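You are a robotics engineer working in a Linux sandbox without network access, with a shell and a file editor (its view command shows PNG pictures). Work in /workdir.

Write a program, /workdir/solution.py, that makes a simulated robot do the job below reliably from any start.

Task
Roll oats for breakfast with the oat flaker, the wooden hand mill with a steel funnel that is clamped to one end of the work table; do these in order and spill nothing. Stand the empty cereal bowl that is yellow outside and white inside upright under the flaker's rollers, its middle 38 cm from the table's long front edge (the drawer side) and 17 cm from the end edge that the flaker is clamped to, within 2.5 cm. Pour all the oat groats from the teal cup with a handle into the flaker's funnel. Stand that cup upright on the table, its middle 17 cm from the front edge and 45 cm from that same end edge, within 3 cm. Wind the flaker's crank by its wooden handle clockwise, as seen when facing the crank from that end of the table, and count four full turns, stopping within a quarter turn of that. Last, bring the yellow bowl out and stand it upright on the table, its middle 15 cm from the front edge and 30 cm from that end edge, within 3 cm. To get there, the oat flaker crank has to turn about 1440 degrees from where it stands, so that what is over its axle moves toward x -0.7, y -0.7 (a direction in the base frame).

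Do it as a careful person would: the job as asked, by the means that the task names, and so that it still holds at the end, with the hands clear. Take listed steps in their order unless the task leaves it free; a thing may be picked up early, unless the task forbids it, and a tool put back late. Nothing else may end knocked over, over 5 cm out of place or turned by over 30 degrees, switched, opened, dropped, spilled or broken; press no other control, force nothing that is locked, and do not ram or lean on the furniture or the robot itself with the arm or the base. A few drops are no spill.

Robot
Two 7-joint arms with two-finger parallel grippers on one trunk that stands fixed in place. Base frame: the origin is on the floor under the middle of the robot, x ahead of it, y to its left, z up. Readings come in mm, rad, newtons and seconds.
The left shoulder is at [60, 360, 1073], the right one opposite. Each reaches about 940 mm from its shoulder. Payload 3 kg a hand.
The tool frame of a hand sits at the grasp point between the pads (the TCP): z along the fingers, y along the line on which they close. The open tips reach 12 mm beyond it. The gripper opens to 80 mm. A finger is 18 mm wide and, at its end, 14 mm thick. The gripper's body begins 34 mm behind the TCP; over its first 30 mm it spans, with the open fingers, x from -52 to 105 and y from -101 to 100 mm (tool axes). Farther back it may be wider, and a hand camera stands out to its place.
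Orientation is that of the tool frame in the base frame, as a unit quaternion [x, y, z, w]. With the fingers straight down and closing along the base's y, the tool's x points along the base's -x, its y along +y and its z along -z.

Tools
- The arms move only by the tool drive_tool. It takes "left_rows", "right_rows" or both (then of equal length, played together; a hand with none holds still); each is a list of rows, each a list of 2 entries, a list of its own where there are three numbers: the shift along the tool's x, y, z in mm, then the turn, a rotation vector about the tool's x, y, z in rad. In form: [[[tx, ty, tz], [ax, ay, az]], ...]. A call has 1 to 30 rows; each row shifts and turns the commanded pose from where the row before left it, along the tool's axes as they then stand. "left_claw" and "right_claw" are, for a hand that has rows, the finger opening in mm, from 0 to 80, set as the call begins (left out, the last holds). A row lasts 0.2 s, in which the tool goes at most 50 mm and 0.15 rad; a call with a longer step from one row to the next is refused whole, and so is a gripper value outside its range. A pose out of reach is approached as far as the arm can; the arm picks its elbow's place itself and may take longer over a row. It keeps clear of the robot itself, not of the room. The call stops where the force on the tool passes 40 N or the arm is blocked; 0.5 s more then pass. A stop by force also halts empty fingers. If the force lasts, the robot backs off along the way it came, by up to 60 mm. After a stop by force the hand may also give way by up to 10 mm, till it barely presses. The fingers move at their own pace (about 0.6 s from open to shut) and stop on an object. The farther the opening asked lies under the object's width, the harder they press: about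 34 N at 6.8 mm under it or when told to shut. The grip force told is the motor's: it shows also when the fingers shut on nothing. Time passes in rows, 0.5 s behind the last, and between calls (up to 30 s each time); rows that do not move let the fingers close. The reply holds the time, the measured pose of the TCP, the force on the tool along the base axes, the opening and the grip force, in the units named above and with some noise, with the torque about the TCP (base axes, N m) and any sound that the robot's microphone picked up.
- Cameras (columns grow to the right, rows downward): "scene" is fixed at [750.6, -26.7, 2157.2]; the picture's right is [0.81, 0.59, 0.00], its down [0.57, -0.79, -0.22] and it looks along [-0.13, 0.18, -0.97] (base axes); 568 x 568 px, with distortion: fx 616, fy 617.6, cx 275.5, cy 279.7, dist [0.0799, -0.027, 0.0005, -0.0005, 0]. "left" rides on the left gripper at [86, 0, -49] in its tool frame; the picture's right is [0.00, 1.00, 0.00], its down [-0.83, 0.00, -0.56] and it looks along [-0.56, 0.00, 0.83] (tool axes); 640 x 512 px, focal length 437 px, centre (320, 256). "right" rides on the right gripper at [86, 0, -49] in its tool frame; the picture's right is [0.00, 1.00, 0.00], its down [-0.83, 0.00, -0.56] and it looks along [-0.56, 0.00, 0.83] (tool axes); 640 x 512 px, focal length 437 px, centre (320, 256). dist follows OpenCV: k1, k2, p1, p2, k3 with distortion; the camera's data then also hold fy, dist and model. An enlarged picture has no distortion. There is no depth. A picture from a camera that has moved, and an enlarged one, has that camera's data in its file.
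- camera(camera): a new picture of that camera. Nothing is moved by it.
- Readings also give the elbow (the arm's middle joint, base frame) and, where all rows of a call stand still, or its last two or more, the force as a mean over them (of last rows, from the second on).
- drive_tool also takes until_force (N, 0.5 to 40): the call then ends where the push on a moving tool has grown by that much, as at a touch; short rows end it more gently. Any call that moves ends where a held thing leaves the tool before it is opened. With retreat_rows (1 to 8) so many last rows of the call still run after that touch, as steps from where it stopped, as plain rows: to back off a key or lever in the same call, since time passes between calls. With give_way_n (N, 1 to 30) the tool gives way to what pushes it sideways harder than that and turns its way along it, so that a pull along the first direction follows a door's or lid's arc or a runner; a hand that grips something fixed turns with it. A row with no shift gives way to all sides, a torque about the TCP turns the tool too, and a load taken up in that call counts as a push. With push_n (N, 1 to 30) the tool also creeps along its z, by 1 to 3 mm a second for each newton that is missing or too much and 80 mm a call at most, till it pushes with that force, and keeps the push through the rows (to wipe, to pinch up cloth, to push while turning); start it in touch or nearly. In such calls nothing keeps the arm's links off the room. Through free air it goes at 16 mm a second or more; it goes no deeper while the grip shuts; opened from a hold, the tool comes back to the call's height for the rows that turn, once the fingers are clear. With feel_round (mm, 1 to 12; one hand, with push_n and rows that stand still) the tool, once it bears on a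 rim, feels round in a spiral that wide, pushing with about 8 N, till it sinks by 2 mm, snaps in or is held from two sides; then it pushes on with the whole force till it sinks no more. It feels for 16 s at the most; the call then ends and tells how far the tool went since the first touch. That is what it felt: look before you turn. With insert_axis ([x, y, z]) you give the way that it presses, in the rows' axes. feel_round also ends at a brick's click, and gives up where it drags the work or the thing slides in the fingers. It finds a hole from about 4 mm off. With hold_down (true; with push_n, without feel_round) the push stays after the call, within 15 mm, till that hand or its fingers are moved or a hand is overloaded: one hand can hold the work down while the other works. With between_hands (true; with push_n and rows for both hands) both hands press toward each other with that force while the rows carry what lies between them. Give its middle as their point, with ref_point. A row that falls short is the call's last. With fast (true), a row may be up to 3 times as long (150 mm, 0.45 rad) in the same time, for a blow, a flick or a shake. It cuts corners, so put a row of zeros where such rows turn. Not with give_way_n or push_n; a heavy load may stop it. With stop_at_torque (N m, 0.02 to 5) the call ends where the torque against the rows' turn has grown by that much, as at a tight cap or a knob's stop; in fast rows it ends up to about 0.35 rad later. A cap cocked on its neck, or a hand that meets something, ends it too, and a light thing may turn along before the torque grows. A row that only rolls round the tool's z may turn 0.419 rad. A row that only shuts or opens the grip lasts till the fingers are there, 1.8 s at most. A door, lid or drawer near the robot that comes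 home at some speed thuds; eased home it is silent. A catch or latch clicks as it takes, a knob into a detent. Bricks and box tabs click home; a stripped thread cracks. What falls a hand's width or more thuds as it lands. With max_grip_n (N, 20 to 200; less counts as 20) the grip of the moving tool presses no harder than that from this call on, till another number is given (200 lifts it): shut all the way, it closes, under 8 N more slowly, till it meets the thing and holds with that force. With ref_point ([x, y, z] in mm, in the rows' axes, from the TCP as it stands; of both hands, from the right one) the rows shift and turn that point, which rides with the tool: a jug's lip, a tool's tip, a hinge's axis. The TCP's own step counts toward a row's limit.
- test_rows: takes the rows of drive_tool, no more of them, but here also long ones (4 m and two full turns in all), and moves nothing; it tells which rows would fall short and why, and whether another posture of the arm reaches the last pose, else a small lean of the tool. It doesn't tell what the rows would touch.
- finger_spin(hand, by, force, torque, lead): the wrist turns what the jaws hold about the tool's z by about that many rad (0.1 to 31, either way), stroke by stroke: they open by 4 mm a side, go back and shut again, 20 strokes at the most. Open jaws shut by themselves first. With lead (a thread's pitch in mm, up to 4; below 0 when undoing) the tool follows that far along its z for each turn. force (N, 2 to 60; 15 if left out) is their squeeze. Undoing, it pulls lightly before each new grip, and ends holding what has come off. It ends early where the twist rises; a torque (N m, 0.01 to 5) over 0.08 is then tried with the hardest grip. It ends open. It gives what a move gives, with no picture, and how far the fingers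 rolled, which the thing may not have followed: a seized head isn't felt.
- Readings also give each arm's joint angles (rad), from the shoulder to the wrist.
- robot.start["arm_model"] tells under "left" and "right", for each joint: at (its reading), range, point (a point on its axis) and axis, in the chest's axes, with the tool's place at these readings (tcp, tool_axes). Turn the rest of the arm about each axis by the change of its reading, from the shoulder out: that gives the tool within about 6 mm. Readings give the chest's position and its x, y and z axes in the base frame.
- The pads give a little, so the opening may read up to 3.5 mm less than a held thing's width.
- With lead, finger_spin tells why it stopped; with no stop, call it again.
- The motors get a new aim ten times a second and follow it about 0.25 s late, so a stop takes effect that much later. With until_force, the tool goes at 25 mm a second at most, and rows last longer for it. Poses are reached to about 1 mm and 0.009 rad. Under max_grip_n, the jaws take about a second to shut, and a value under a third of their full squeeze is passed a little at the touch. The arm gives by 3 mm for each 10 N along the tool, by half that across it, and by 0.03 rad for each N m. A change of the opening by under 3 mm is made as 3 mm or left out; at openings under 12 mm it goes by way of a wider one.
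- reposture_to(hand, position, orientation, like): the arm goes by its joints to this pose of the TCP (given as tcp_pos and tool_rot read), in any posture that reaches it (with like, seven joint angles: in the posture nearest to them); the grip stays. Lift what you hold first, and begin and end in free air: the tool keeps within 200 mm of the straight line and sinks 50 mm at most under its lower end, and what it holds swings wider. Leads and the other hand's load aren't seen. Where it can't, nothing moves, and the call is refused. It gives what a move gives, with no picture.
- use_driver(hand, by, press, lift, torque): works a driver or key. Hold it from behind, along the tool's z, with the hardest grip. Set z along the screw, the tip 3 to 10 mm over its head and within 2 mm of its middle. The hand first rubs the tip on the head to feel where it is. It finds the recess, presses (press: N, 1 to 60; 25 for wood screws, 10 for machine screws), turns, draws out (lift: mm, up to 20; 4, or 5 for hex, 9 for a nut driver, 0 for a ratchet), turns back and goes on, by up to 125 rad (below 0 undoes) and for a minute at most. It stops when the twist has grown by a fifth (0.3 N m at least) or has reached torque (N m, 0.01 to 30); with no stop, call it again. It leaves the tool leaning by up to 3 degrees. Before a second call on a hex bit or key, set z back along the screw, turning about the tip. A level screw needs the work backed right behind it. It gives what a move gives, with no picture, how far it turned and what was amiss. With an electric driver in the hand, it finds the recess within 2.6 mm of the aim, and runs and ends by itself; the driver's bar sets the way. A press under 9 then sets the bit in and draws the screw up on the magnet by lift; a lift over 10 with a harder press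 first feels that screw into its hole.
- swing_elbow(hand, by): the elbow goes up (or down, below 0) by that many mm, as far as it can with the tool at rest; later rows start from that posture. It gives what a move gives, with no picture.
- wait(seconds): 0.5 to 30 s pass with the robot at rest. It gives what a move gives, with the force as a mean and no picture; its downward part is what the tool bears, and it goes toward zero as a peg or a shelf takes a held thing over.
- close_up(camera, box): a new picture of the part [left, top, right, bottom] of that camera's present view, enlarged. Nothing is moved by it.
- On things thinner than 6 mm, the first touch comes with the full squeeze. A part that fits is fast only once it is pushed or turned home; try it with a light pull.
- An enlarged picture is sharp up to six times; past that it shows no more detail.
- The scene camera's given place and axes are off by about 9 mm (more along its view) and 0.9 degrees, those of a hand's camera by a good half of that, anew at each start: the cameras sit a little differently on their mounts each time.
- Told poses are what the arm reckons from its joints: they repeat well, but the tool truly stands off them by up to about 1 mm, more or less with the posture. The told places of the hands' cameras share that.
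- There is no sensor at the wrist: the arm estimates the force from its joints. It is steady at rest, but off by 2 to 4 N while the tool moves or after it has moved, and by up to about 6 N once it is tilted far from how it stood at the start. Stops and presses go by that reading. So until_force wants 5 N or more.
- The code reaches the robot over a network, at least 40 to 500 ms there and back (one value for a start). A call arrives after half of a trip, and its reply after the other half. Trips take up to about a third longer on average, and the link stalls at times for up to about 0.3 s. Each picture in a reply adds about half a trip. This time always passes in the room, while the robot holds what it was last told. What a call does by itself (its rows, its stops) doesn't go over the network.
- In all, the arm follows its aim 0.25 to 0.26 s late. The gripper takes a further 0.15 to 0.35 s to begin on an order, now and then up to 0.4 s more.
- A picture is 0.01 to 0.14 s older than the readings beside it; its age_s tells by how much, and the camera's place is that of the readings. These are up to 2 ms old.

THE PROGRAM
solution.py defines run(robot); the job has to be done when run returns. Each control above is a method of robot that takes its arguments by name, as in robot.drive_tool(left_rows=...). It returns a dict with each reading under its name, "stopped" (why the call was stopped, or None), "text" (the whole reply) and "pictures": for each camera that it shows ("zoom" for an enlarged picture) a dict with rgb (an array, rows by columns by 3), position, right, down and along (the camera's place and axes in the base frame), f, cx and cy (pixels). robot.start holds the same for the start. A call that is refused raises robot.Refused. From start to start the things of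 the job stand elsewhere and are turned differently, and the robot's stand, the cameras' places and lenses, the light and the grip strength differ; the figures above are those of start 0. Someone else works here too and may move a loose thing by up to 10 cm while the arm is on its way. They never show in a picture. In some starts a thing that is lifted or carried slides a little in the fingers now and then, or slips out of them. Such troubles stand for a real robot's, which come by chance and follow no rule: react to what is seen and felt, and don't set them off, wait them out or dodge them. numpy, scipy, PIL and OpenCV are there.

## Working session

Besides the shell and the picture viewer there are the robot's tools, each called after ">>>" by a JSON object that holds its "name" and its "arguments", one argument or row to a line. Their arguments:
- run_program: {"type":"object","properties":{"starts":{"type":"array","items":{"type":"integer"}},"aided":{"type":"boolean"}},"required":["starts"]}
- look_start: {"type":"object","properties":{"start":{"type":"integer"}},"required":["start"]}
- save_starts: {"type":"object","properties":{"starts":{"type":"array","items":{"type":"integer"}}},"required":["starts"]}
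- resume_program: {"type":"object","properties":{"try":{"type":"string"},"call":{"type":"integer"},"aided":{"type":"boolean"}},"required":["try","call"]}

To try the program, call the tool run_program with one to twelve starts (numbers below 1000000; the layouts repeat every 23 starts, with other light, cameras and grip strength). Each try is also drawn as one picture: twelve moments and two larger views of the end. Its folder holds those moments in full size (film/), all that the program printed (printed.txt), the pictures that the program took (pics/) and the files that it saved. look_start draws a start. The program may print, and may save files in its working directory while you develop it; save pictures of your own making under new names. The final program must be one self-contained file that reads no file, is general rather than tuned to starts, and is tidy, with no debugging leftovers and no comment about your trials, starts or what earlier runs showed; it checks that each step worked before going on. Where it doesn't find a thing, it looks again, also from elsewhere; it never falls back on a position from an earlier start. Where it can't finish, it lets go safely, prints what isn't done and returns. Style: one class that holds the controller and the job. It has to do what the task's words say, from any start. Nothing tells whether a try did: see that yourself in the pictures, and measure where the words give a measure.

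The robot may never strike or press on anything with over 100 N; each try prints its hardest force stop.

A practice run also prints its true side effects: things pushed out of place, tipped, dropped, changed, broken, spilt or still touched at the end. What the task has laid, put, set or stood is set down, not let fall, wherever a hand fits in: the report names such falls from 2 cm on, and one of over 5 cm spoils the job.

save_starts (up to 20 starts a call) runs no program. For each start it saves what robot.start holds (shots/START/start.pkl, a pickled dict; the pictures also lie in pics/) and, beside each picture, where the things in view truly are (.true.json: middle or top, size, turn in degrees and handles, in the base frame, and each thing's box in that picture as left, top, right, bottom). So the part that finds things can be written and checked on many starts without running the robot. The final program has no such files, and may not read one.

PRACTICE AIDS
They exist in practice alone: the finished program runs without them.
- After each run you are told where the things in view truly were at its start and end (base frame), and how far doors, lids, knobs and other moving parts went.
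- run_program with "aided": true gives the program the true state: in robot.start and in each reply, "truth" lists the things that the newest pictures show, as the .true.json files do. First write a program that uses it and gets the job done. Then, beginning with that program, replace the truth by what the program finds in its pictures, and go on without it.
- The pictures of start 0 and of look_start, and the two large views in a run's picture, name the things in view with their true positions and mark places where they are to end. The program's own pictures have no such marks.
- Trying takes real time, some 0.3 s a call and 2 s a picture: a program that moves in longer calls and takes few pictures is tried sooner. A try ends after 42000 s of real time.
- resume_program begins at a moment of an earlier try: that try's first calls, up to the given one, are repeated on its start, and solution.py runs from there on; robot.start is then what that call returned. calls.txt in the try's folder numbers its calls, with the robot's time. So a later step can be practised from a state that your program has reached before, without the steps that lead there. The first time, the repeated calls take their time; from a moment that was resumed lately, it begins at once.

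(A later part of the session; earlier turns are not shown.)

```bash
cd /workdir; cat dev/p2_class.py dev/p3_move.py
```

```text
class OatRoller:
    """The controller of both arms, and the job."""

    def __init__(self, robot):
        self.robot = robot
        self.state = dict(robot.start)
        self.chest = shift(robot.start["chest position"])
        self.chest[:3, :3] = np.transpose(robot.start["chest axes"])
        self.arms = {hand: self.arm_model(robot.start["arm_model"][hand]) for hand in HANDS}
        self.command = {hand: self.read_pose(hand) for hand in HANDS}      # in the base frame
        self.table = shift([300, 0, TABLE_HEIGHT]) @ turn(UP, TABLE_HEADING)   # ahead, till it is seen
        self.flaker = FLAKER_SEAT.copy()
        self.mounts = {name: np.eye(4) for name in ("scene",) + HANDS}     # the cameras' errors
        self.things = {}                # poses of the bowl and the cup where they stand
        self.from_afar = {}             # and where the scene's camera last showed them
        self.held = None                # hand, kind and the thing's pose in the tool frame
        self.denied = {hand: [] for hand in HANDS}                         # postures that were not reached
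        self.crank_angle = 0.0          # from hanging down, in the way that it is to be wound

    # ---- The arms' geometry ----

    @staticmethod
    def arm_model(told):
        """Each joint as a twist matrix, with the arm's other data as arrays."""
        arm = {key: np.array(told[key], float) for key in ("at", "range", "point", "axis")}
        arm["axis"] /= norm(arm["axis"], axis=1, keepdims=True)
        arm["twist"] = np.zeros((7, 4, 4))
        for twist, axis, point in zip(arm["twist"], arm["axis"], arm["point"]):
            twist[:3, :3] = np.cross(np.eye(3), axis)
            twist[:3, 3] = np.cross(point, axis)
        x, _, z = np.array(told["tool_axes"])
        arm["tool"] = aim(told["tcp"], z, x)
        return arm

    def forward(self, hand, joints):
        """For each posture: the tool's pose, and the joints' points and axes."""
        arm = self.arms[hand]
        link = inv(self.table) @ self.chest
        angles = (joints - arm["at"]).T[:, :, None, None]
        points, axes = [], []
        for angle, twist, axis, point in zip(angles, arm["twist"], arm["axis"], arm["point"]):
            link = link @ (np.eye(4) + np.sin(angle) * twist + (1 - np.cos(angle)) * (twist @ twist))
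            points.append(link[:, :3, :3] @ point + link[:, :3, 3])
            axes.append(link[:, :3, :3] @ axis)
        return link @ arm["tool"], np.stack(points, 1), np.stack(axes, 1)

    def track(self, hand, joints, targets, rounds, damping=1e-5):
        """Postures that reach the targets by the least joint motion, as the arm itself moves,
        and by how much they miss."""
        low, high = self.arms[hand]["range"].T
        for done in range(rounds + 1):
            tool, points, axes = self.forward(hand, joints)
            twist = np.cross(tool[:, :3, :3], targets[:, :3, :3], axis=1).sum(2) / 2
            error = np.c_[(targets - tool)[:, :3, 3] / 1000, twist]
            if done == rounds:
                return joints, norm((targets - tool)[:, :3] * [100, 100, 100, 1], axis=(1, 2))
            jacobian = np.concatenate([np.cross(axes, tool[:, None, :3, 3] - points) / 1000, axes], 2)
            square = jacobian.transpose(0, 2, 1) @ jacobian + damping * np.eye(6)
            step = (jacobian @ np.linalg.solve(square, error[..., None]))[..., 0]
            step /= np.maximum(1, np.abs(step).max(1, keepdims=True) / 0.4)
            joints = np.clip(joints + step, low, high)

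    def body(self, hand, joints, opening=80.0, load=None):
        """Balls that cover the arm, the hand and its load: middles for each posture, and radii."""
        tool, points, axes = self.forward(hand, joints)
        shoulder, upper, elbow, wrist = (points[:, index] for index in (0, 2, 3, 4))
        forearm = axes[:, 4] * np.sign(((wrist - elbow) * axes[:, 4]).sum(1, keepdims=True))
        links = [(shoulder + upper) / 2, upper, elbow]
        links += [wrist - forearm * back for back in (380, 290, 200, 110)]
        links += [wrist + axes[:, 5] * side for side in (-70, 0, 70)]
        fingers = [[0, side * (opening / 2 + out), z, size]
                   for side in (-1, 1) for out, z, size in ((7, 3, 11), (13, -20, 13))]
        balls = np.vstack([HAND_BALLS * [1, 1 if hand == "left" else -1, 1, 1], fingers])
        middles = [np.stack(links, 1), apply(tool, balls[:, :3])]
        radii = [[85] * 3, [75] * 4, [62] * 3, balls[:, 3]]
        if load is not None:
            middles.append(apply(tool, load[0]))
            radii.append(load[1])
        return np.concatenate(middles, 1), np.concatenate(radii)

    def obstacles(self, hand, ignore=()):
        """What the hand must keep off: boxes, upright cylinders, and balls on the other arm."""
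        boxes = ROOM_BOXES + [self.flaker + np.array(box) for box in FLAKER_BOXES]
        axle = self.flaker + CRANK_CENTRE
        if "crank" in ignore:
            boxes.append((axle + [35, -110, -110], axle + [70, 110, 110]))
        else:
            grip = self.crank_point(self.crank_angle)
            boxes.append((np.minimum(axle, grip) - [38, 16, 16], np.maximum(axle, grip) + [70, 16, 16]))
        cylinders = [(*self.flaker[:2], FUNNEL_RADIUS + 1, 260, FUNNEL_TOP)]
        for kind, pose in self.things.items():
            if kind not in ignore:
                cylinders.append((*pose[:2, 3], RADIUS[kind] + 1, 0, HEIGHT[kind]))
                if kind == "cup":
                    cylinders += [(*apply(pose, U * out)[:2], 12, 0, 66) for out in (48, 70)]
        other = HANDS[1 - HANDS.index(hand)]
        middles, radii = self.body(other, self.joints(other)[None])
        balls = np.c_[middles[0], radii + 15][radii > 50]
        return np.array(boxes, np.float32), np.array(cylinders, np.float32), np.vstack([balls, [*self.pose(other)[:3, 3], 130]])

    def clearance(self, hand, joints, obstacles, opening=80.0, load=None):
        """For each posture, the least gap to the obstacles and to the arm's own foot."""
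        middles, radii = self.body(hand, joints, opening, load)
        boxes, cylinders, balls = obstacles
        x, y, z = np.moveaxis(middles.astype(np.float32), 2, 0)

        def square_gap(box):
            return sum(np.maximum(np.maximum(low - at, at - high), 0) ** 2 for low, high, at in zip(*box, (x, y, z)))

        gap = np.full(x.shape, np.inf, np.float32)
        for box in boxes:
            gap = np.minimum(gap, square_gap(box))
        for cx, cy, radius, bottom, top in cylinders:
            gap = np.minimum(gap, np.maximum(np.hypot(x - cx, y - cy) - radius, 0) ** 2
                             + np.maximum(np.maximum(bottom - z, z - top), 0) ** 2)
        gap = np.sqrt(gap)
        large = radii > 20
        to_other = norm(middles[:, large, None] - balls[:, :3], axis=3) - balls[:, 3]
        gap[:, large] = np.minimum(gap[:, large], to_other.min(2))
        sx, sy, sz = self.shoulder(hand)
        foot = np.hypot(np.hypot(x - sx, y - sy), np.maximum(z - sz, 0)) - 110
        gap[:, 6:] = np.minimum(gap[:, 6:], foot[:, 6:])
        own = len(radii) - (0 if load is None else len(load[1]))
        over_table = (np.sqrt(square_gap(TABLE_BOX)) - radii)[:, :own]
        return np.minimum((gap - radii).min(1), 1.5 * over_table.min(1))

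    def strain(self, hand, joints, gap):
        """How poor postures are: near a joint's end, stretched, folded or near an obstacle."""
        low, high = self.arms[hand]["range"].T
        room = np.minimum(joints - low, high - joints)
        cost = (np.maximum(0.5 - room, 0) ** 2).sum(1) * 10
        cost += np.maximum(1.05 - joints[:, 3], 0) ** 2 * 12 + np.maximum(joints[:, 5] - 2.2, 0) ** 2 * 5
        cost += np.maximum(np.abs(joints[:, [0, 2, 4]]) - 1.3, 0).sum(1) * 0.3
        cost += np.maximum(1 - gap / GOOD_CLEARANCE, 0) ** 2 * 3
        possible = (room.min(1) > 0.12) & (joints[:, 3] > 0.68) & (gap > MIN_CLEARANCE)
        return np.where(possible, cost, np.inf)

    def shoulder(self, hand):
        return apply(inv(self.table) @ self.chest, self.arms[hand]["point"][0])

    def crank_point(self, angle):
        return self.flaker + CRANK_CENTRE + CRANK_RADIUS * (np.sin(angle) * V - np.cos(angle) * UP)

    # ---- Planning ----
    # A plan is a dict: its cost, the arm's first posture, the posture and the pose at which it
    # ends so far, and whatever its stages have noted in it.

    def plans_here(self, hand, **notes):
        """The one plan that begins where the arm is."""
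        joints = self.joints(hand)
        return [dict(notes, hand=hand, cost=0.0, first=joints, joints=joints, pose=self.commanded(hand))]

    def plans_from(self, hand, options, opening=80.0, ignore=()):
        """Plans that begin at the options' poses, in the postures that reach them."""
        arm = self.arms[hand]
        shoulder = self.shoulder(hand)
        options = [option for option in options if norm(option["pose"][:3, 3] - shoulder) < 950]
        seeds, targets = [], []
        for option in options:
            ahead = heading(self.table[:3, :3] @ (apply(option["pose"], -200 * UP) - shoulder))
            for swivel, roll in product((-0.9, 0.0, 0.9), (-2.7, -0.8, 1.1)):
                seeds.append([ahead * arm["axis"][0, 2] + swivel, -0.1, -swivel, 1.9, 0, 1.2, roll])
                targets.append(option["pose"])
        if not seeds:
            return []
        joints, miss = self.track(hand, np.array(seeds), np.array(targets), 22, damping=1e-3)
        gap = self.clearance(hand, joints, self.obstacles(hand, ignore), opening)
        cost = np.where(miss < 2, self.strain(hand, joints, gap), np.inf)
        cost += np.abs(joints - self.joints(hand)).sum(1) * 0.03
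        cost += sum(2.5 * (norm(joints - posture, axis=1) < 0.6) for posture in self.denied[hand])
        plans = []
        for index, option in enumerate(options):
            kept = []
            for seed in 9 * index + np.argsort(cost[9 * index:9 * index + 9]):
                if np.isfinite(cost[seed]) and all(norm(joints[seed] - other) > 0.5 for other in kept):
                    kept.append(joints[seed])
                    plans.append(dict(option, hand=hand, cost=option.get("cost", 0) + cost[seed],
                                      first=joints[seed], joints=joints[seed]))
        return sorted(plans, key=lambda plan: plan["cost"])

    def extend(self, plans, name, options, opening=80.0, carried=None, ignore=(), keep=60):
        """The best plans that go on by one stage. options(plan) yields the stage's ways, each
        as a cost, a list of tool poses (noted under the stage's name) and further notes."""
        grown = [dict(plan, **notes, **{name: way}, cost=plan["cost"] + cost, pose=way[-1], parent=index)
                 for index, plan in enumerate(plans) for cost, way, notes in options(plan)]
        if not grown:
            return []
        hand = plans[0]["hand"]
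        obstacles = self.obstacles(hand, ignore + (carried,))
        joints = np.array([plan["joints"] for plan in grown])
        ways = np.array([[plans[plan["parent"]]["pose"]] + plan[name] for plan in grown])
        worst, effort = np.zeros((2, len(grown)))
        if carried:
            balls = thing_balls(carried)
            grips = np.array([plan["grip"] for plan in grown])
        for leg in range(ways.shape[1] - 1):
            for targets in steps_between(ways[:, leg], ways[:, leg + 1], 35, 0.2):
                alive = np.flatnonzero(np.isfinite(worst))
                if not len(alive):
                    return []
                reached, miss = self.track(hand, joints[alive], targets[alive], 3)
                load = (apply(grips[alive], balls[:, :3]), balls[:, 3]) if carried else None
                gap = self.clearance(hand, reached, obstacles, opening, load)
                jump = np.abs(reached - joints[alive]).max(1)
                strain = self.strain(hand, reached, gap) + np.maximum(jump - 0.3, 0) * 5
                worst[alive] = np.maximum(worst[alive], np.where(miss < 2, strain, np.inf))
                effort[alive] += jump * 0.08
                joints[alive] = reached
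        for plan, cost, end in zip(grown, worst + effort, joints):
            plan.update(cost=plan["cost"] + cost, joints=end)
        grown = sorted((plan for plan in grown if np.isfinite(plan["cost"])), key=lambda plan: plan["cost"])
        children, best = {}, []
        for plan in grown:
            children[plan["parent"]] = children.get(plan["parent"], 0) + 1
            if children[plan["parent"]] <= max(3, keep // len(plans)):
                best.append(plan)
        return best[:keep]

    @staticmethod
    def grips(kind, to_pour=False):
        """The ways to hold a thing, each as a cost and the thing's pose in the tool frame."""
        if kind == "bowl":      # a pinch of its wall, the hand leaning along the rim to lift its camera
            for around, lean, side in product(np.arange(0, 360, 20) * DEG, (0, 20, 40), (1, -1)):
                out = level(around)
                down = -np.sin(BOWL_WALL_SLANT) * out - np.cos(BOWL_WALL_SLANT) * UP
                wall = out * (RADIUS["bowl"] - 2) + UP * HEIGHT["bowl"] + down * 15
                yield abs(lean - 20) / 100, inv(aim(wall, down, side * np.cross(UP, out)) @ turn(V, lean * DEG))
            return
        for off, slope in product((0, 36, -36, 18, -18, 54, -54), (20, 28, 36, 45) if to_pour else (30, 45, 60, 75)):
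            along = np.cos(slope * DEG) * level(off * DEG) - np.sin(slope * DEG) * UP
            depth, short = np.interp(slope, (45, 75), (15, 23)), np.interp(slope, (35, 75), (7, 4))
            grasp = aim(UP * (HEIGHT["cup"] - depth) - along * short, along, UP)
            cost = 0.5 * (off % 36 > 0)
            yield cost, inv(grasp)
            if slope > 70:
                yield cost + 0.3, inv(turn(UP, np.pi) @ grasp)

    def plan_pick(self, hand, kind, to_pour=False):
        """Plans that come up to a thing and grasp it."""
        options = [dict(cost=cost, grip=grip, pose=self.things[kind] @ inv(grip) @ shift(-STANDOFF * UP))
                   for cost, grip in self.grips(kind, to_pour)]
        return self.extend(self.plans_from(hand, options, OPENING[kind]), "approach",
                           lambda plan: [(0, [plan["pose"] @ shift(STANDOFF * UP)], {})],
                           OPENING[kind], ignore=(kind,), keep=80)

    def plan_carry(self, plans, kind, spots):
        """Plans that go on to stand the held thing at one of the spots, and to draw the hand back."""
        def ways(plan):
            start, tool = plan["pose"] @ plan["grip"], inv(plan["grip"])
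            here, facing = start[:3, 3], heading(start[:, 0])
            for cost, spot in spots:
                there, spin = spot[:3, 3], wrap(heading(spot[:, 0]) - facing)
                if here[2] > 150:
                    routes = [(0, lifting_way(spot, start)[1::-1])]
                else:
                    aside = np.cross(UP, there - here) / max(norm(there - here), 1.0)
                    lifted = shift(UP * max(here[2], CARRY_HEIGHT)) @ upright(start)
                    routes = [(extra, [lifted, shift((here + there) / 2 * [1, 1, 0] + aside * bend + UP * height)
                                       @ turn(UP, facing + spin / 2)]) for extra, height, bend in ROUTES]
                for extra, route in routes:
                    way = route + [shift(UP * CARRY_HEIGHT) @ spot, spot]
                    yield cost + extra, [pose @ tool for pose in way], dict(spot=spot)

        plans = self.extend(plans, "carry", ways, WIDTH[kind], kind)
        return self.extend(plans, "retreat", lambda plan: [(0, [plan["pose"] @ shift(-STANDOFF * UP)], {})],
                           OPENING[kind], ignore=(kind,))

    def over_funnel(self, facing, grip):
        """The pose of the upright cup before it is tipped, a little short of the funnel's middle."""
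        fingers = level(facing + heading(grip[2]))
        return shift(self.flaker - fingers * 45 + UP * (FUNNEL_TOP + 26)) @ turn(UP, facing)

    def pouring_pose(self, facing, lip, gap, tilt):
        """The cup tilted to pour over its rim at the angle lip from its handle, gap over the funnel."""
        ahead = level(facing + lip)
        height = FUNNEL_TOP + gap + HEIGHT["cup"] * max(np.cos(tilt), 0)
        return (shift(self.flaker - ahead * LIP_SHORT + UP * height) @ turn(np.cross(UP, ahead), tilt)
                @ shift(-ahead * RADIUS["cup"] - UP * HEIGHT["cup"]) @ turn(UP, facing))

    def plan_raise(self, plans):
        """Plans that go on to bring the held cup over the funnel."""
        def ways(plan):
            start = plan["pose"] @ plan["grip"]
            for spin in np.arange(-120, 121, 15) * DEG:
                high = self.over_funnel(heading(start[:, 0]) + spin, plan["grip"])
                yield 0, [pose @ inv(plan["grip"]) for pose in lifting_way(start, high)], {}

        return self.extend(plans, "raise", ways, WIDTH["cup"], "cup", keep=500)

    def plan_tip(self, plans):
        """Plans that go on to tip the cup over the funnel, clear of its handle, and to right it."""
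        def ways(plan):
            facing, tool = heading((plan["pose"] @ plan["grip"])[:, 0]), inv(plan["grip"])
            for off, gap in product((10, -10, 25, -25, 45, -45, 65, -65, 85, -85), (16, 26)):
                lip = wrap(heading(tool[:, 2]) + off * DEG)
                if abs(lip) > 50 * DEG:
                    way = [self.pouring_pose(facing, lip, gap, tilt) @ tool for tilt in np.linspace(0, POUR_TILT, 7)]
                    yield gap / 30 - 0.5, way, dict(lip=(facing, lip, gap), upright=plan["pose"])

        plans = self.extend(plans, "tip", ways, WIDTH["cup"], "cup")
        return self.extend(plans, "right", lambda plan: [(0, plan["tip"][-2::-1] + [plan["upright"]], {})],
                           WIDTH["cup"], "cup", keep=30)

    def pouring_spots(self):
        """Spots from which one of the hands can take the cup and pour, found from the pour backwards."""
        spots = {}
        for hand in HANDS:
            options = [dict(cost=cost, grip=grip, pose=self.over_funnel(facing, grip) @ inv(grip))
                       for (cost, grip), facing in product(self.grips("cup", True), np.arange(0, 360, 15) * DEG)]
            plans = self.plan_tip(self.plans_from(hand, options, WIDTH["cup"])[:500])
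            for plan in self.plan_carry(plans, "cup", self.free_spots("cup")):
                spots.setdefault(plan["spot"].tobytes(), (plan["cost"], plan["spot"]))
        return sorted(spots.values(), key=lambda spot: spot[0])[:12]

    def free_spots(self, kind, cost=0.0, shun=()):
        """Spots on the free part of the table, off the places to shun."""
        return [(cost + norm(place - FREE_PLACES[-1]) / 500, shift(place) @ turn(UP, angle * DEG))
                for place in FREE_PLACES if all(norm(place - other) > reach for other, reach in shun)
                for angle in range(0, 360, 30 if kind == "cup" else 60)]

    def best_plan(self, planner):
        """The best plan of either hand, or None. planner(hand) gives that hand's plans."""
        plans = []
        for hand in HANDS:
            plans += planner(hand)[:1]
            if plans and plans[0]["cost"] < EASY:
                break
        return min(plans, key=lambda plan: plan["cost"], default=None)

    def crank_pose(self, angle, roll, slant):
        """The tool on the crank's handle: slanted to the axle, and rolled about it."""
        along = np.cos(slant) * U - np.sin(slant) * UP
        return shift(self.crank_point(angle)) @ turn(U, roll) @ aim(-4 * along, along, -U)

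    def crank_stroke(self, start, end, roll, slant):
        """The poses of one stroke, in which the hand turns with the handle."""
        return [self.crank_pose(angle, roll + angle - start, slant) for angle in np.linspace(start, end, 10)]

    def plan_crank(self, hand, goal):
        """Plans that take the crank's handle and wind it on to the goal, stroke by stroke."""
        angles = np.linspace(self.crank_angle, goal, max(round((goal - self.crank_angle) / STROKE), 1) + 1)
        options = [dict(pose=self.crank_pose(angles[0], roll, slant) @ shift(-STANDOFF * UP), hold=(roll, slant))
                   for roll, slant in product(np.arange(-180, 180, 15) * DEG, np.array([35, 45, 55]) * DEG)]
        plans = self.plans_from(hand, options, OPENING["crank"])
        for start, end in zip(angles, angles[1:]):
            plans = self.extend(plans, "stroke",
                                lambda plan: [(0, self.crank_stroke(start, end, *plan["hold"])[::3], {})],
                                OPENING["crank"], ignore=("crank",), keep=40)
        return [dict(plan, cost=plan["cost"] / len(angles) * 10) for plan in plans]
    # ---- Moving ----

    def read_pose(self, hand):
        """The tool's measured pose in the base frame."""
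        pose = shift(self.state[hand + "_tcp_pos"])
        pose[:3, :3] = Rotation.from_quat(self.state[hand + "_tool_rot"]).as_matrix()
        return pose

    def pose(self, hand):
        return inv(self.table) @ self.read_pose(hand)

    def commanded(self, hand):
        return inv(self.table) @ self.command[hand]

    def joints(self, hand):
        return np.array(self.state[hand + "_joint angles"], float)

    def width(self, hand):
        return self.state[hand + "_width"]

    def rows(self, hand, way, step, swing):
        """The rows that lead along a way of tool poses, and the pose after each."""
        poses = [self.commanded(hand)]
        for end in way:
            poses += [pose[0] for pose in steps_between(poses[-1][None], end[None], step, swing)]
        moves = [inv(before) @ after for before, after in zip(poses, poses[1:])]
        return [[move[:3, 3].tolist(), Rotation.from_matrix(move[:3, :3]).as_rotvec().tolist()]
                for move in moves], poses[1:]

    def move(self, hand, way, step=30.0, swing=0.1, give=5.0, **options):
        """Drive the tool along a way. Returns whether it got to within give of the end."""
        rows, poses = self.rows(hand, way, step, swing)
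        for first in range(0, len(rows), 30):
            part = rows[first:first + 30]
            self.state.update(self.robot.drive_tool(**{hand + "_rows": part}, **options))
            self.command[hand] = self.table @ poses[first + len(part) - 1]
            off = inv(self.command[hand]) @ self.read_pose(hand)
            if (self.state["stopped"] or norm(off[:3, 3]) > give
                    or Rotation.from_matrix(off[:3, :3]).magnitude() > 0.01 * give):
                self.command[hand] = self.read_pose(hand)
                return False
        return True

    def set_fingers(self, hand, opening):
        self.state.update(self.robot.drive_tool(**{hand + "_rows": [STILL] * 4, hand + "_claw": opening}))
        if self.state["stopped"]:
            self.command[hand] = self.read_pose(hand)

    def follows(self, hand, way):
        """Whether the arm, as it stands, tells that it can follow this way."""
        rows, _ = self.rows(hand, way, 1000, 2)
        return "fall short" not in self.robot.test_rows(**{hand + "_rows": rows})["text"]

    def travel(self, hand, goal):
        """Bring the empty hand into a posture by its joints, on a way that is clear."""
        start = self.joints(hand)
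        ends = np.array([start, goal])
        tools = self.forward(hand, ends)[0]
        routes = [[start, goal]]
        for rise in (100, 200, 320):
            lifted, miss = self.track(hand, ends, shift(UP * rise) @ tools, 12, damping=1e-2)
            routes += [[start, lifted[0], goal], [start, lifted[1], goal], [start, *lifted, goal]]
        routes += [route[:2] + [REST] + route[2:] for route in routes[3::3]] + [[start, REST, goal]]
        obstacles = self.obstacles(hand)
        wanted = np.minimum(self.clearance(hand, ends, obstacles, self.width(hand)), 60)
        best = None
        for route in routes:
            dense = np.vstack([np.linspace(a, b, 20) for a, b in zip(route, route[1:])])
            gaps = self.clearance(hand, dense, obstacles, self.width(hand))
            along = np.r_[0, np.cumsum(norm(np.diff(self.forward(hand, dense)[0][:, :3, 3], axis=0), axis=1))]
            needed = np.minimum(60, np.minimum(wanted[0] + along / 5, wanted[1] + (along[-1] - along) / 5))
            cost = np.maximum(needed - gaps, 0).max() / 8 + np.abs(np.diff(route, axis=0)).max(1).sum()
            cost += sum(norm(dense - posture, axis=1).min() < 0.3 for posture in self.denied[hand])
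            if gaps.min() > min(wanted.min(), 15) - 3 and (best is None or cost < best[0]):
                best = cost, route
        if best is None:
            self.denied[hand].append(goal)
            return False
        for a, b in zip(best[1], best[1][1:]):
            for joints in np.linspace(a, b, int(np.abs(b - a).max()) + 2)[1:]:
                before = self.joints(hand)
                if not self.reposture(hand, joints):
                    self.denied[hand] += [joints, goal]
                    if norm(self.joints(hand) - before) > 0.05:
                        self.reposture(hand, before)
                    return False
        return True

    def reposture(self, hand, joints):
        target = self.table @ self.forward(hand, joints[None])[0][0]
        try:
            self.state.update(self.robot.reposture_to(
                hand=hand, position=target[:3, 3].tolist(), like=joints.tolist(),
                orientation=Rotation.from_matrix(target[:3, :3]).as_quat().tolist()))
        except self.robot.Refused:
            return False
        there = not self.state["stopped"] and norm((self.read_pose(hand) - target)[:3, 3]) < 3
        self.command[hand] = target if there else self.read_pose(hand)
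        return there

    def rest(self, *hands):
        """Draw these arms, or both, in and out of the way."""
        for hand in hands or sorted(HANDS, key=lambda hand: -self.pose(hand)[2, 3]):
            for lift in (0, 0, 80, 0):
                if lift:
                    self.move(hand, [shift(UP * lift) @ self.commanded(hand)], step=15, until_force=12)
                if np.abs(self.joints(hand) - REST).max() < 0.25 or self.travel(hand, REST):
                    break
            else:
                raise RuntimeError(f"the {hand} arm has no clear way back")
```

```bash
cd /workdir; cat dev/p4_see.py
```

```text
    # ---- Seeing ----

    def view(self, name, picture=None):
        """A camera's picture as layers that bring out the things, with the camera's data."""
        picture = picture or self.robot.camera(camera=name)["pictures"][name]
        rgb = cv2.GaussianBlur(np.asarray(picture["rgb"], np.float32), (0, 0), 0.7) + 8
        red, green, blue = cv2.split(rgb)
        total = red + green + blue
        view = dict(name=name, told=aim(picture["position"], np.array(picture["along"]), np.array(picture["right"])),
                    focal=np.array([picture["f"], picture.get("fy", picture["f"])]),
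                    centre=np.array([picture["cx"], picture["cy"]]) - 0.5, dist=picture.get("dist", (0, 0)),
                    colour=np.log(rgb), light=np.log(total), blue=np.log(blue),
                    teal=(np.minimum(green, blue) - red) / (total + 30), grey=(blue - red) / (blue + red))
        if name in HANDS:
            view["opening"] = self.width(name)
            view["pads"] = view["light"].copy()
            hidden = np.zeros(total.shape, np.uint8)
            for side in (-1, 1):
                corners = [[x, side * (view["opening"] / 2 + y), z] for x in (-12, 12)
                           for y, z in ((-2, 15), (17, 15), (-2, -25), (30, -25))]
                outline = self.pixels(view, apply(self.owner_pose(view, "hand"), np.array(corners)))
                cv2.fillConvexPoly(hidden, cv2.convexHull(outline.astype(np.int32)), 1)
            for layer in ("colour", "light", "blue", "teal", "grey"):
                view[layer][hidden > 0] = np.nan
        return view

    def eye(self, view):
        """The camera's true pose, as far as it is known."""
        return inv(self.table) @ view["told"] @ self.mounts[view["name"]]

    def owner_pose(self, view, owner):
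        """The pose of the table, of the flaker, or of the hand that took the picture."""
        if owner == "hand":
            return inv(self.table) @ view["told"] @ inv(CAMERA)
        return shift(self.flaker) if owner == "flaker" else np.eye(4)

    def pixels(self, view, points):
        local = apply(inv(self.eye(view)), points)
        flat = local[..., :2] / np.maximum(local[..., 2:], 1e-3)
        square = np.minimum((flat ** 2).sum(-1, keepdims=True), 2)
        flat = flat * (1 + view["dist"][0] * square + view["dist"][1] * square ** 2)
        return np.clip(flat * view["focal"] + view["centre"], -2000, 2000).astype(np.float32)

    def sample(self, view, layer, points):
        """A layer's values where the points show; NaN where they are not in sight."""
        where = self.pixels(view, points).reshape(-1, points.shape[-2], 2)
        parts = [cv2.remap(view[layer], where[first:first + 30000], None, cv2.INTER_LINEAR,
                           borderMode=cv2.BORDER_CONSTANT, borderValue=(np.nan,) * 4)
                 for first in range(0, len(where), 30000)]
        return np.concatenate(parts).reshape(points.shape[:-1] + view[layer].shape[2:])

    def contrast(self, view, layer, points, across, full):
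        """For each point, by what share of full the layer drops from -across to +across."""
        drop = self.sample(view, layer, points - across) - self.sample(view, layer, points + across)
        return np.clip((norm(drop, axis=-1) if layer == "colour" else drop) / full, -0.3, 1)

    def pad_edges(self, view):
        """Edges of the dark finger pads: points, the way into the dark, and the way along."""
        edges = []
        for side in (-1, 1):
            back = side * (view["opening"] / 2 + PAD_THICKNESS)
            edges += [([PAD_SIDE, back, z], -side * V, UP) for z in np.linspace(PAD_HEEL + 2, PAD_TIP - 2, 7)]
            edges += [([PAD_SIDE, back - side * y, PAD_TIP], -UP, V) for y in np.linspace(2, 7, 5)]
        return np.array(edges, float).transpose(1, 0, 2)

    def table_edges(self, view):
        """The table's edges near its corner, the lower ones too where they show: points, out and along."""
        eye = self.eye(view)[:3, 3]
        edges = []
        for along, out, lengths in ((U, -V, np.arange(30, 700, 25)), (V, -U, np.arange(30, 330, 15))):
            for depth in (0, TABLE_THICKNESS) if eye @ out > 0 else (0,):
                edges += [(along * length - UP * depth, out, along) for length in lengths]
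        return np.array(edges).transpose(1, 0, 2)

    @staticmethod
    def funnel_edges():
        """The funnel's rim, on the flaker: points, out and along."""
        out = level(np.arange(40) * 9 * DEG)
        return np.array([out * FUNNEL_RADIUS + UP * FUNNEL_TOP, out, np.cross(UP, out)])

    @staticmethod
    def hub_edges():
        """The outline of the crank's steel hub, on the flaker: points, out and along."""
        out = np.roll(level(np.arange(24) * 15 * DEG), 1, axis=1)
        return np.array([HUB_FACE + out * HUB_RADIUS, out, np.cross(U, out)])

    def find_pads(self, views):
        """Set a hand camera's place by where the hand's own finger pads show."""
        name = views[0]["name"]
        for reach, step in ((21, 1.6), (2, 0.5)):
            offsets = grid(reach, step, 3)
            score = 0
            for view in views:
                points, across, _ = self.pad_edges(view)
                hand = self.owner_pose(view, "hand")
                moved = apply(hand, points) - (offsets @ self.eye(view)[:3, :3].T)[:, None]
                score += share(self.contrast(view, "pads", moved, across @ hand[:3, :3].T * step, 0.6), 1.0)
            self.mounts[name] = self.mounts[name] @ shift(offsets[score.argmax()])
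            if step > 1:
                quality = score.max() / len(views)
        return quality

    def find_funnel(self, view, near, reach):
        """The likeliest places of the flaker, by the funnel's dark steel disc, with their scores."""
        rim, out, _ = self.funnel_edges()[:, ::2]
        places = near + grid(reach, 4 if reach > 100 else 2)
        edge = share(self.contrast(view, "grey", places[:, None] + rim, out * 4.5, 0.2), 0.8)
        places, edge = places[edge > 0.3], edge[edge > 0.3]
        if not len(places):
            return []
        inside = self.sample(view, "light", places[:, None] + np.vstack([rim - out * 14, rim - out * 32]))
        around = np.nan_to_num(self.sample(view, "light", places[:, None] + rim + out * 25), nan=6).mean(1)
        score = edge * np.minimum(((inside < around[:, None]).mean(1) + 0.1) / 0.6, 1)
        found = []
        for index in np.argsort(-score)[:300]:
            if all(norm(places[index] - place) > 40 for _, place in found):
                found.append((score[index], places[index]))
        return found[:3]

    def aim_by_funnel(self, view):
        """Turn a camera on its mount till the funnel shows where it is known to be."""
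        for _, place in self.find_funnel(view, self.flaker, 70)[:1]:
            seen, known = apply(inv(self.eye(view)), np.array([place, self.flaker]) + UP * FUNNEL_TOP)
            self.mounts[view["name"]] = self.mounts[view["name"]] @ turn(np.cross(seen, known) / (seen @ known))

    def find_heading(self, views):
        """Turn the table's frame about the flaker till its edges lie on those in the pictures."""
        angles = np.arange(-20, 20.1, 0.4) * DEG
        turns = np.array([shift(self.flaker) @ turn(UP, angle) @ shift(-self.flaker) for angle in angles])
        score = 0
        for view in views:
            points, out, _ = self.table_edges(view)
            score += np.nansum(self.contrast(view, "colour", apply(turns, points), out * 7, 0.35), 1)
        self.table = self.table @ turns[score.argmax()]

    def sight_edges(self, view, owner, layer, edges, reach):
        """Rays from the camera to the strongest steps of a layer within reach across the edges."""
        points, across, along = edges
        pose = self.owner_pose(view, owner)
        offsets = np.linspace(-reach, reach, 41)
        length = {"table": 8.0, "flaker": 2.0, "hand": 0.4}[owner]
        spots = points[:, None] + across[:, None] * offsets[:, None]
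        profile = sum(self.sample(view, layer, apply(pose, spots + along[:, None] * length * side))
                      for side in (-1, -0.5, 0, 0.5, 1)) / 5
        drop = profile[:, :-4] - profile[:, 4:]
        drop = norm(drop, axis=-1) if layer == "colour" else drop
        seen = np.isfinite(drop).all(1)
        found = spots[seen, drop[seen].argmax(1) + 2]
        rays = apply(inv(self.eye(view)) @ pose, found)
        return view, owner, points[seen], along[seen], rays / norm(rays, axis=1, keepdims=True)

    def adjust(self, views):
        """Fit the table, the flaker's seat and the cameras' mounts to the edges in the pictures.
        Returns for the table, the flaker and the hands what share of their edges then fits."""
        def misses(values, sights):
            self.table = shift(values[:3] + UP * TABLE_HEIGHT) @ turn(UP, values[3])
            self.flaker = FLAKER_SEAT + [*values[4:6], 0]
            for name, error in zip(self.mounts, values[6:].reshape(3, 6)):
                self.mounts[name] = shift(error[:3]) @ turn(error[3:])
            result = []
            for view, owner, points, along, rays in sights:
                local = inv(self.eye(view)) @ self.owner_pose(view, owner)
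                normal = np.cross(apply(local, points), along @ local[:3, :3].T)
                result.append((normal * rays).sum(1) / norm(normal, axis=1) * view["focal"][0])
            return result

        spread = np.r_[1e4, 1e4, 1, 10, 1, 2, 6, 6, 12, [0.6 * DEG] * 3, ([3, 3, 6] + [0.35 * DEG] * 3) * 2]
        values = np.concatenate([self.table[:3, 3] - UP * TABLE_HEIGHT, [heading(self.table[:, 0])],
                                 (self.flaker - FLAKER_SEAT)[:2]]
                                + [np.r_[mount[:3, 3], Rotation.from_matrix(mount[:3, :3]).as_rotvec()]
                                   for mount in self.mounts.values()])
        for reach in (14, 8, 5):
            sights = []
            for view in views:
                sights.append(self.sight_edges(view, "table", "colour", self.table_edges(view), reach))
                if self.faces(view, FUNNEL_TOP * UP, UP):
                    sights.append(self.sight_edges(view, "flaker", "grey", self.funnel_edges(), reach * 0.7))
                if self.faces(view, HUB_FACE, -U):
                    sights.append(self.sight_edges(view, "flaker", "grey", self.hub_edges(), reach * 0.6))
                if view["name"] in HANDS:
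                    sights.append(self.sight_edges(view, "hand", "pads", self.pad_edges(view), 2))
            values = least_squares(lambda x: np.r_[np.arcsinh(np.concatenate(misses(x, sights))) / 2, x / spread],
                                   values, x_scale=np.minimum(spread, np.r_[5, 5, 5, DEG, [10] * 20]), max_nfev=30).x
            result = misses(values, sights)
        return {owner: np.mean(np.abs(np.concatenate(
            [[9]] + [miss for miss, sight in zip(result, sights) if sight[1] == owner])) < 2)
            for owner in ("table", "flaker", "hand")}

    def faces(self, view, point, normal):
        """Whether the camera looks squarely enough at a round part of the flaker to see its outline."""
        way = self.eye(view)[:3, 3] - self.flaker - point
        return way @ normal > 0.84 * norm(way)

    def find_crank(self, view):
        """The crank's angle, by both edges of its bent steel arm, and how well they show."""
        length = np.linspace(16, 84, 16)
        middle = np.c_[np.full(16, 7.0), np.abs(length - 50) * 0.26 - 13, -length]
        points, across = np.vstack([middle + 5 * V, middle - 5 * V]), np.repeat([2.5 * V, -2.5 * V], 16, 0)
        angles = self.crank_angle + np.arange(-180, 180) * DEG
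        scores = []
        for angle in angles:
            pose = shift(self.flaker + HUB_FACE) @ turn(U, angle)
            scores.append(share(self.contrast(view, "colour", apply(pose, points), across @ pose[:3, :3].T, 0.5), 0.8))
        scores = np.convolve(np.tile(scores, 3), np.hanning(9) / 4, "same")[360:720]
        return angles[scores.argmax()], scores.max()

    def rim_score(self, view, kind, poses, width):
        """How well the bowl's or the cup's rim shows with the thing at each of these poses."""
        out = level(np.arange(36) * 10 * DEG)
        top, across = UP * HEIGHT[kind], out @ poses[0, :3, :3].T * width
        if kind == "bowl":
            return self.contrast(view, "blue", apply(poses, top + out * BOWL_WHITE), across, 0.45)
        outline = self.contrast(view, "teal", apply(poses, top + out * RADIUS["cup"]), across, 0.22)
        mouth = self.contrast(view, "light", apply(poses, top + out * CUP_MOUTH), -across, 0.5)
        rim, around = (self.sample(view, "teal", apply(poses, top + out * radius)) for radius in (32.5, 45))
        mouth *= np.clip(np.maximum(rim / 0.04, (rim - around) / 0.12), 0, 1)
        return np.maximum(outline, mouth)

    def search(self, views, kind, near, reach, least=0.6):
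        """The best place for a thing within reach of a pose, shifted level, and its score.
        least is the share of the rim that has to be in sight for a full score."""
        best = near
        for span, step, width in ((reach, 4 if reach > 150 else 2, 3.0), (4, 0.5, 1.2)):
            poses = np.tile(best, (len(grid(span, step)), 1, 1))
            poses[:, :3, 3] += grid(span, step)
            scores = np.array([share(self.rim_score(view, kind, poses, width), least) for view in views])
            index = (np.maximum(scores, 0) ** 2).sum(0).argmax()
            best = poses[index]
            if step > 1:
                quality = scores[:, index].max()
        return best, quality

    def handle_heading(self, views, cup):
        """The cup's pose turned about its axis to where its handle shows."""
        poses = np.array([cup @ turn(UP, angle) for angle in np.arange(-180, 180, 2) * DEG])
        score = 0
        for view in views:
            middle, left, right = (np.clip(self.sample(view, "teal", apply(poses, CUP_HANDLE + V * side)), -0.1, 0.1)
                                   for side in (0, 11, -11))
            score += np.nansum(2 * middle - left - right, 1)
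        score = np.convolve(np.tile(score, 3), np.hanning(9), "same")[len(poses):-len(poses)]
        return poses[score.argmax()]

    def fit_held(self, view, play):
        """Where the held thing's rim shows it to sit in the fingers, and how well it shows. play
        is how far it may have slid along and turned about each of the tool's axes."""
        hand, kind, grip = self.held
        mean, scatter = np.zeros(6), np.diag(play ** 2)
        random = np.random.default_rng(0)
        for width in np.linspace(3, 1.5, 9):
            tries = random.multivariate_normal(mean, scatter, 1500)
            tries[0] = mean
            grips = np.tile(np.eye(4), (len(tries), 1, 1))
            grips[:, :3, :3], grips[:, :3, 3] = Rotation.from_rotvec(tries[:, 3:]).as_matrix(), tries[:, :3]
            grips = grips @ grip
            scores = share(self.rim_score(view, kind, self.pose(hand) @ grips, width), 0.3)
            best = tries[np.argsort(0.015 * ((tries / play) ** 2).sum(1) - scores)[:80]]
            mean, scatter = best.mean(0), np.cov(best.T) * 1.5
        return grips[0], scores[0]

    def groats_in(self, view, cup):
        """What share of the cup's inside, as far as it shows, is brown and not teal."""
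        ring = level(np.arange(24) * 15 * DEG)
        points = np.vstack([ring * radius + UP * height for radius, height in
                            ((8, 6), (16, 6), (24, 6), (27, 15), (28, 25), (29, 35), (30, 45), (30, 55))])
        eye = apply(inv(cup), self.eye(view)[:3, 3])
        at_mouth = points + (eye - points) * ((HEIGHT["cup"] - points[:, 2:]) / (eye[2] - points[:, 2:]))
        teal = self.sample(view, "teal", apply(cup, points[norm(at_mouth[:, :2], axis=1) < CUP_MOUTH - 3]))
        return (teal < -0.1).sum() / max(np.isfinite(teal).sum(), 1)
```

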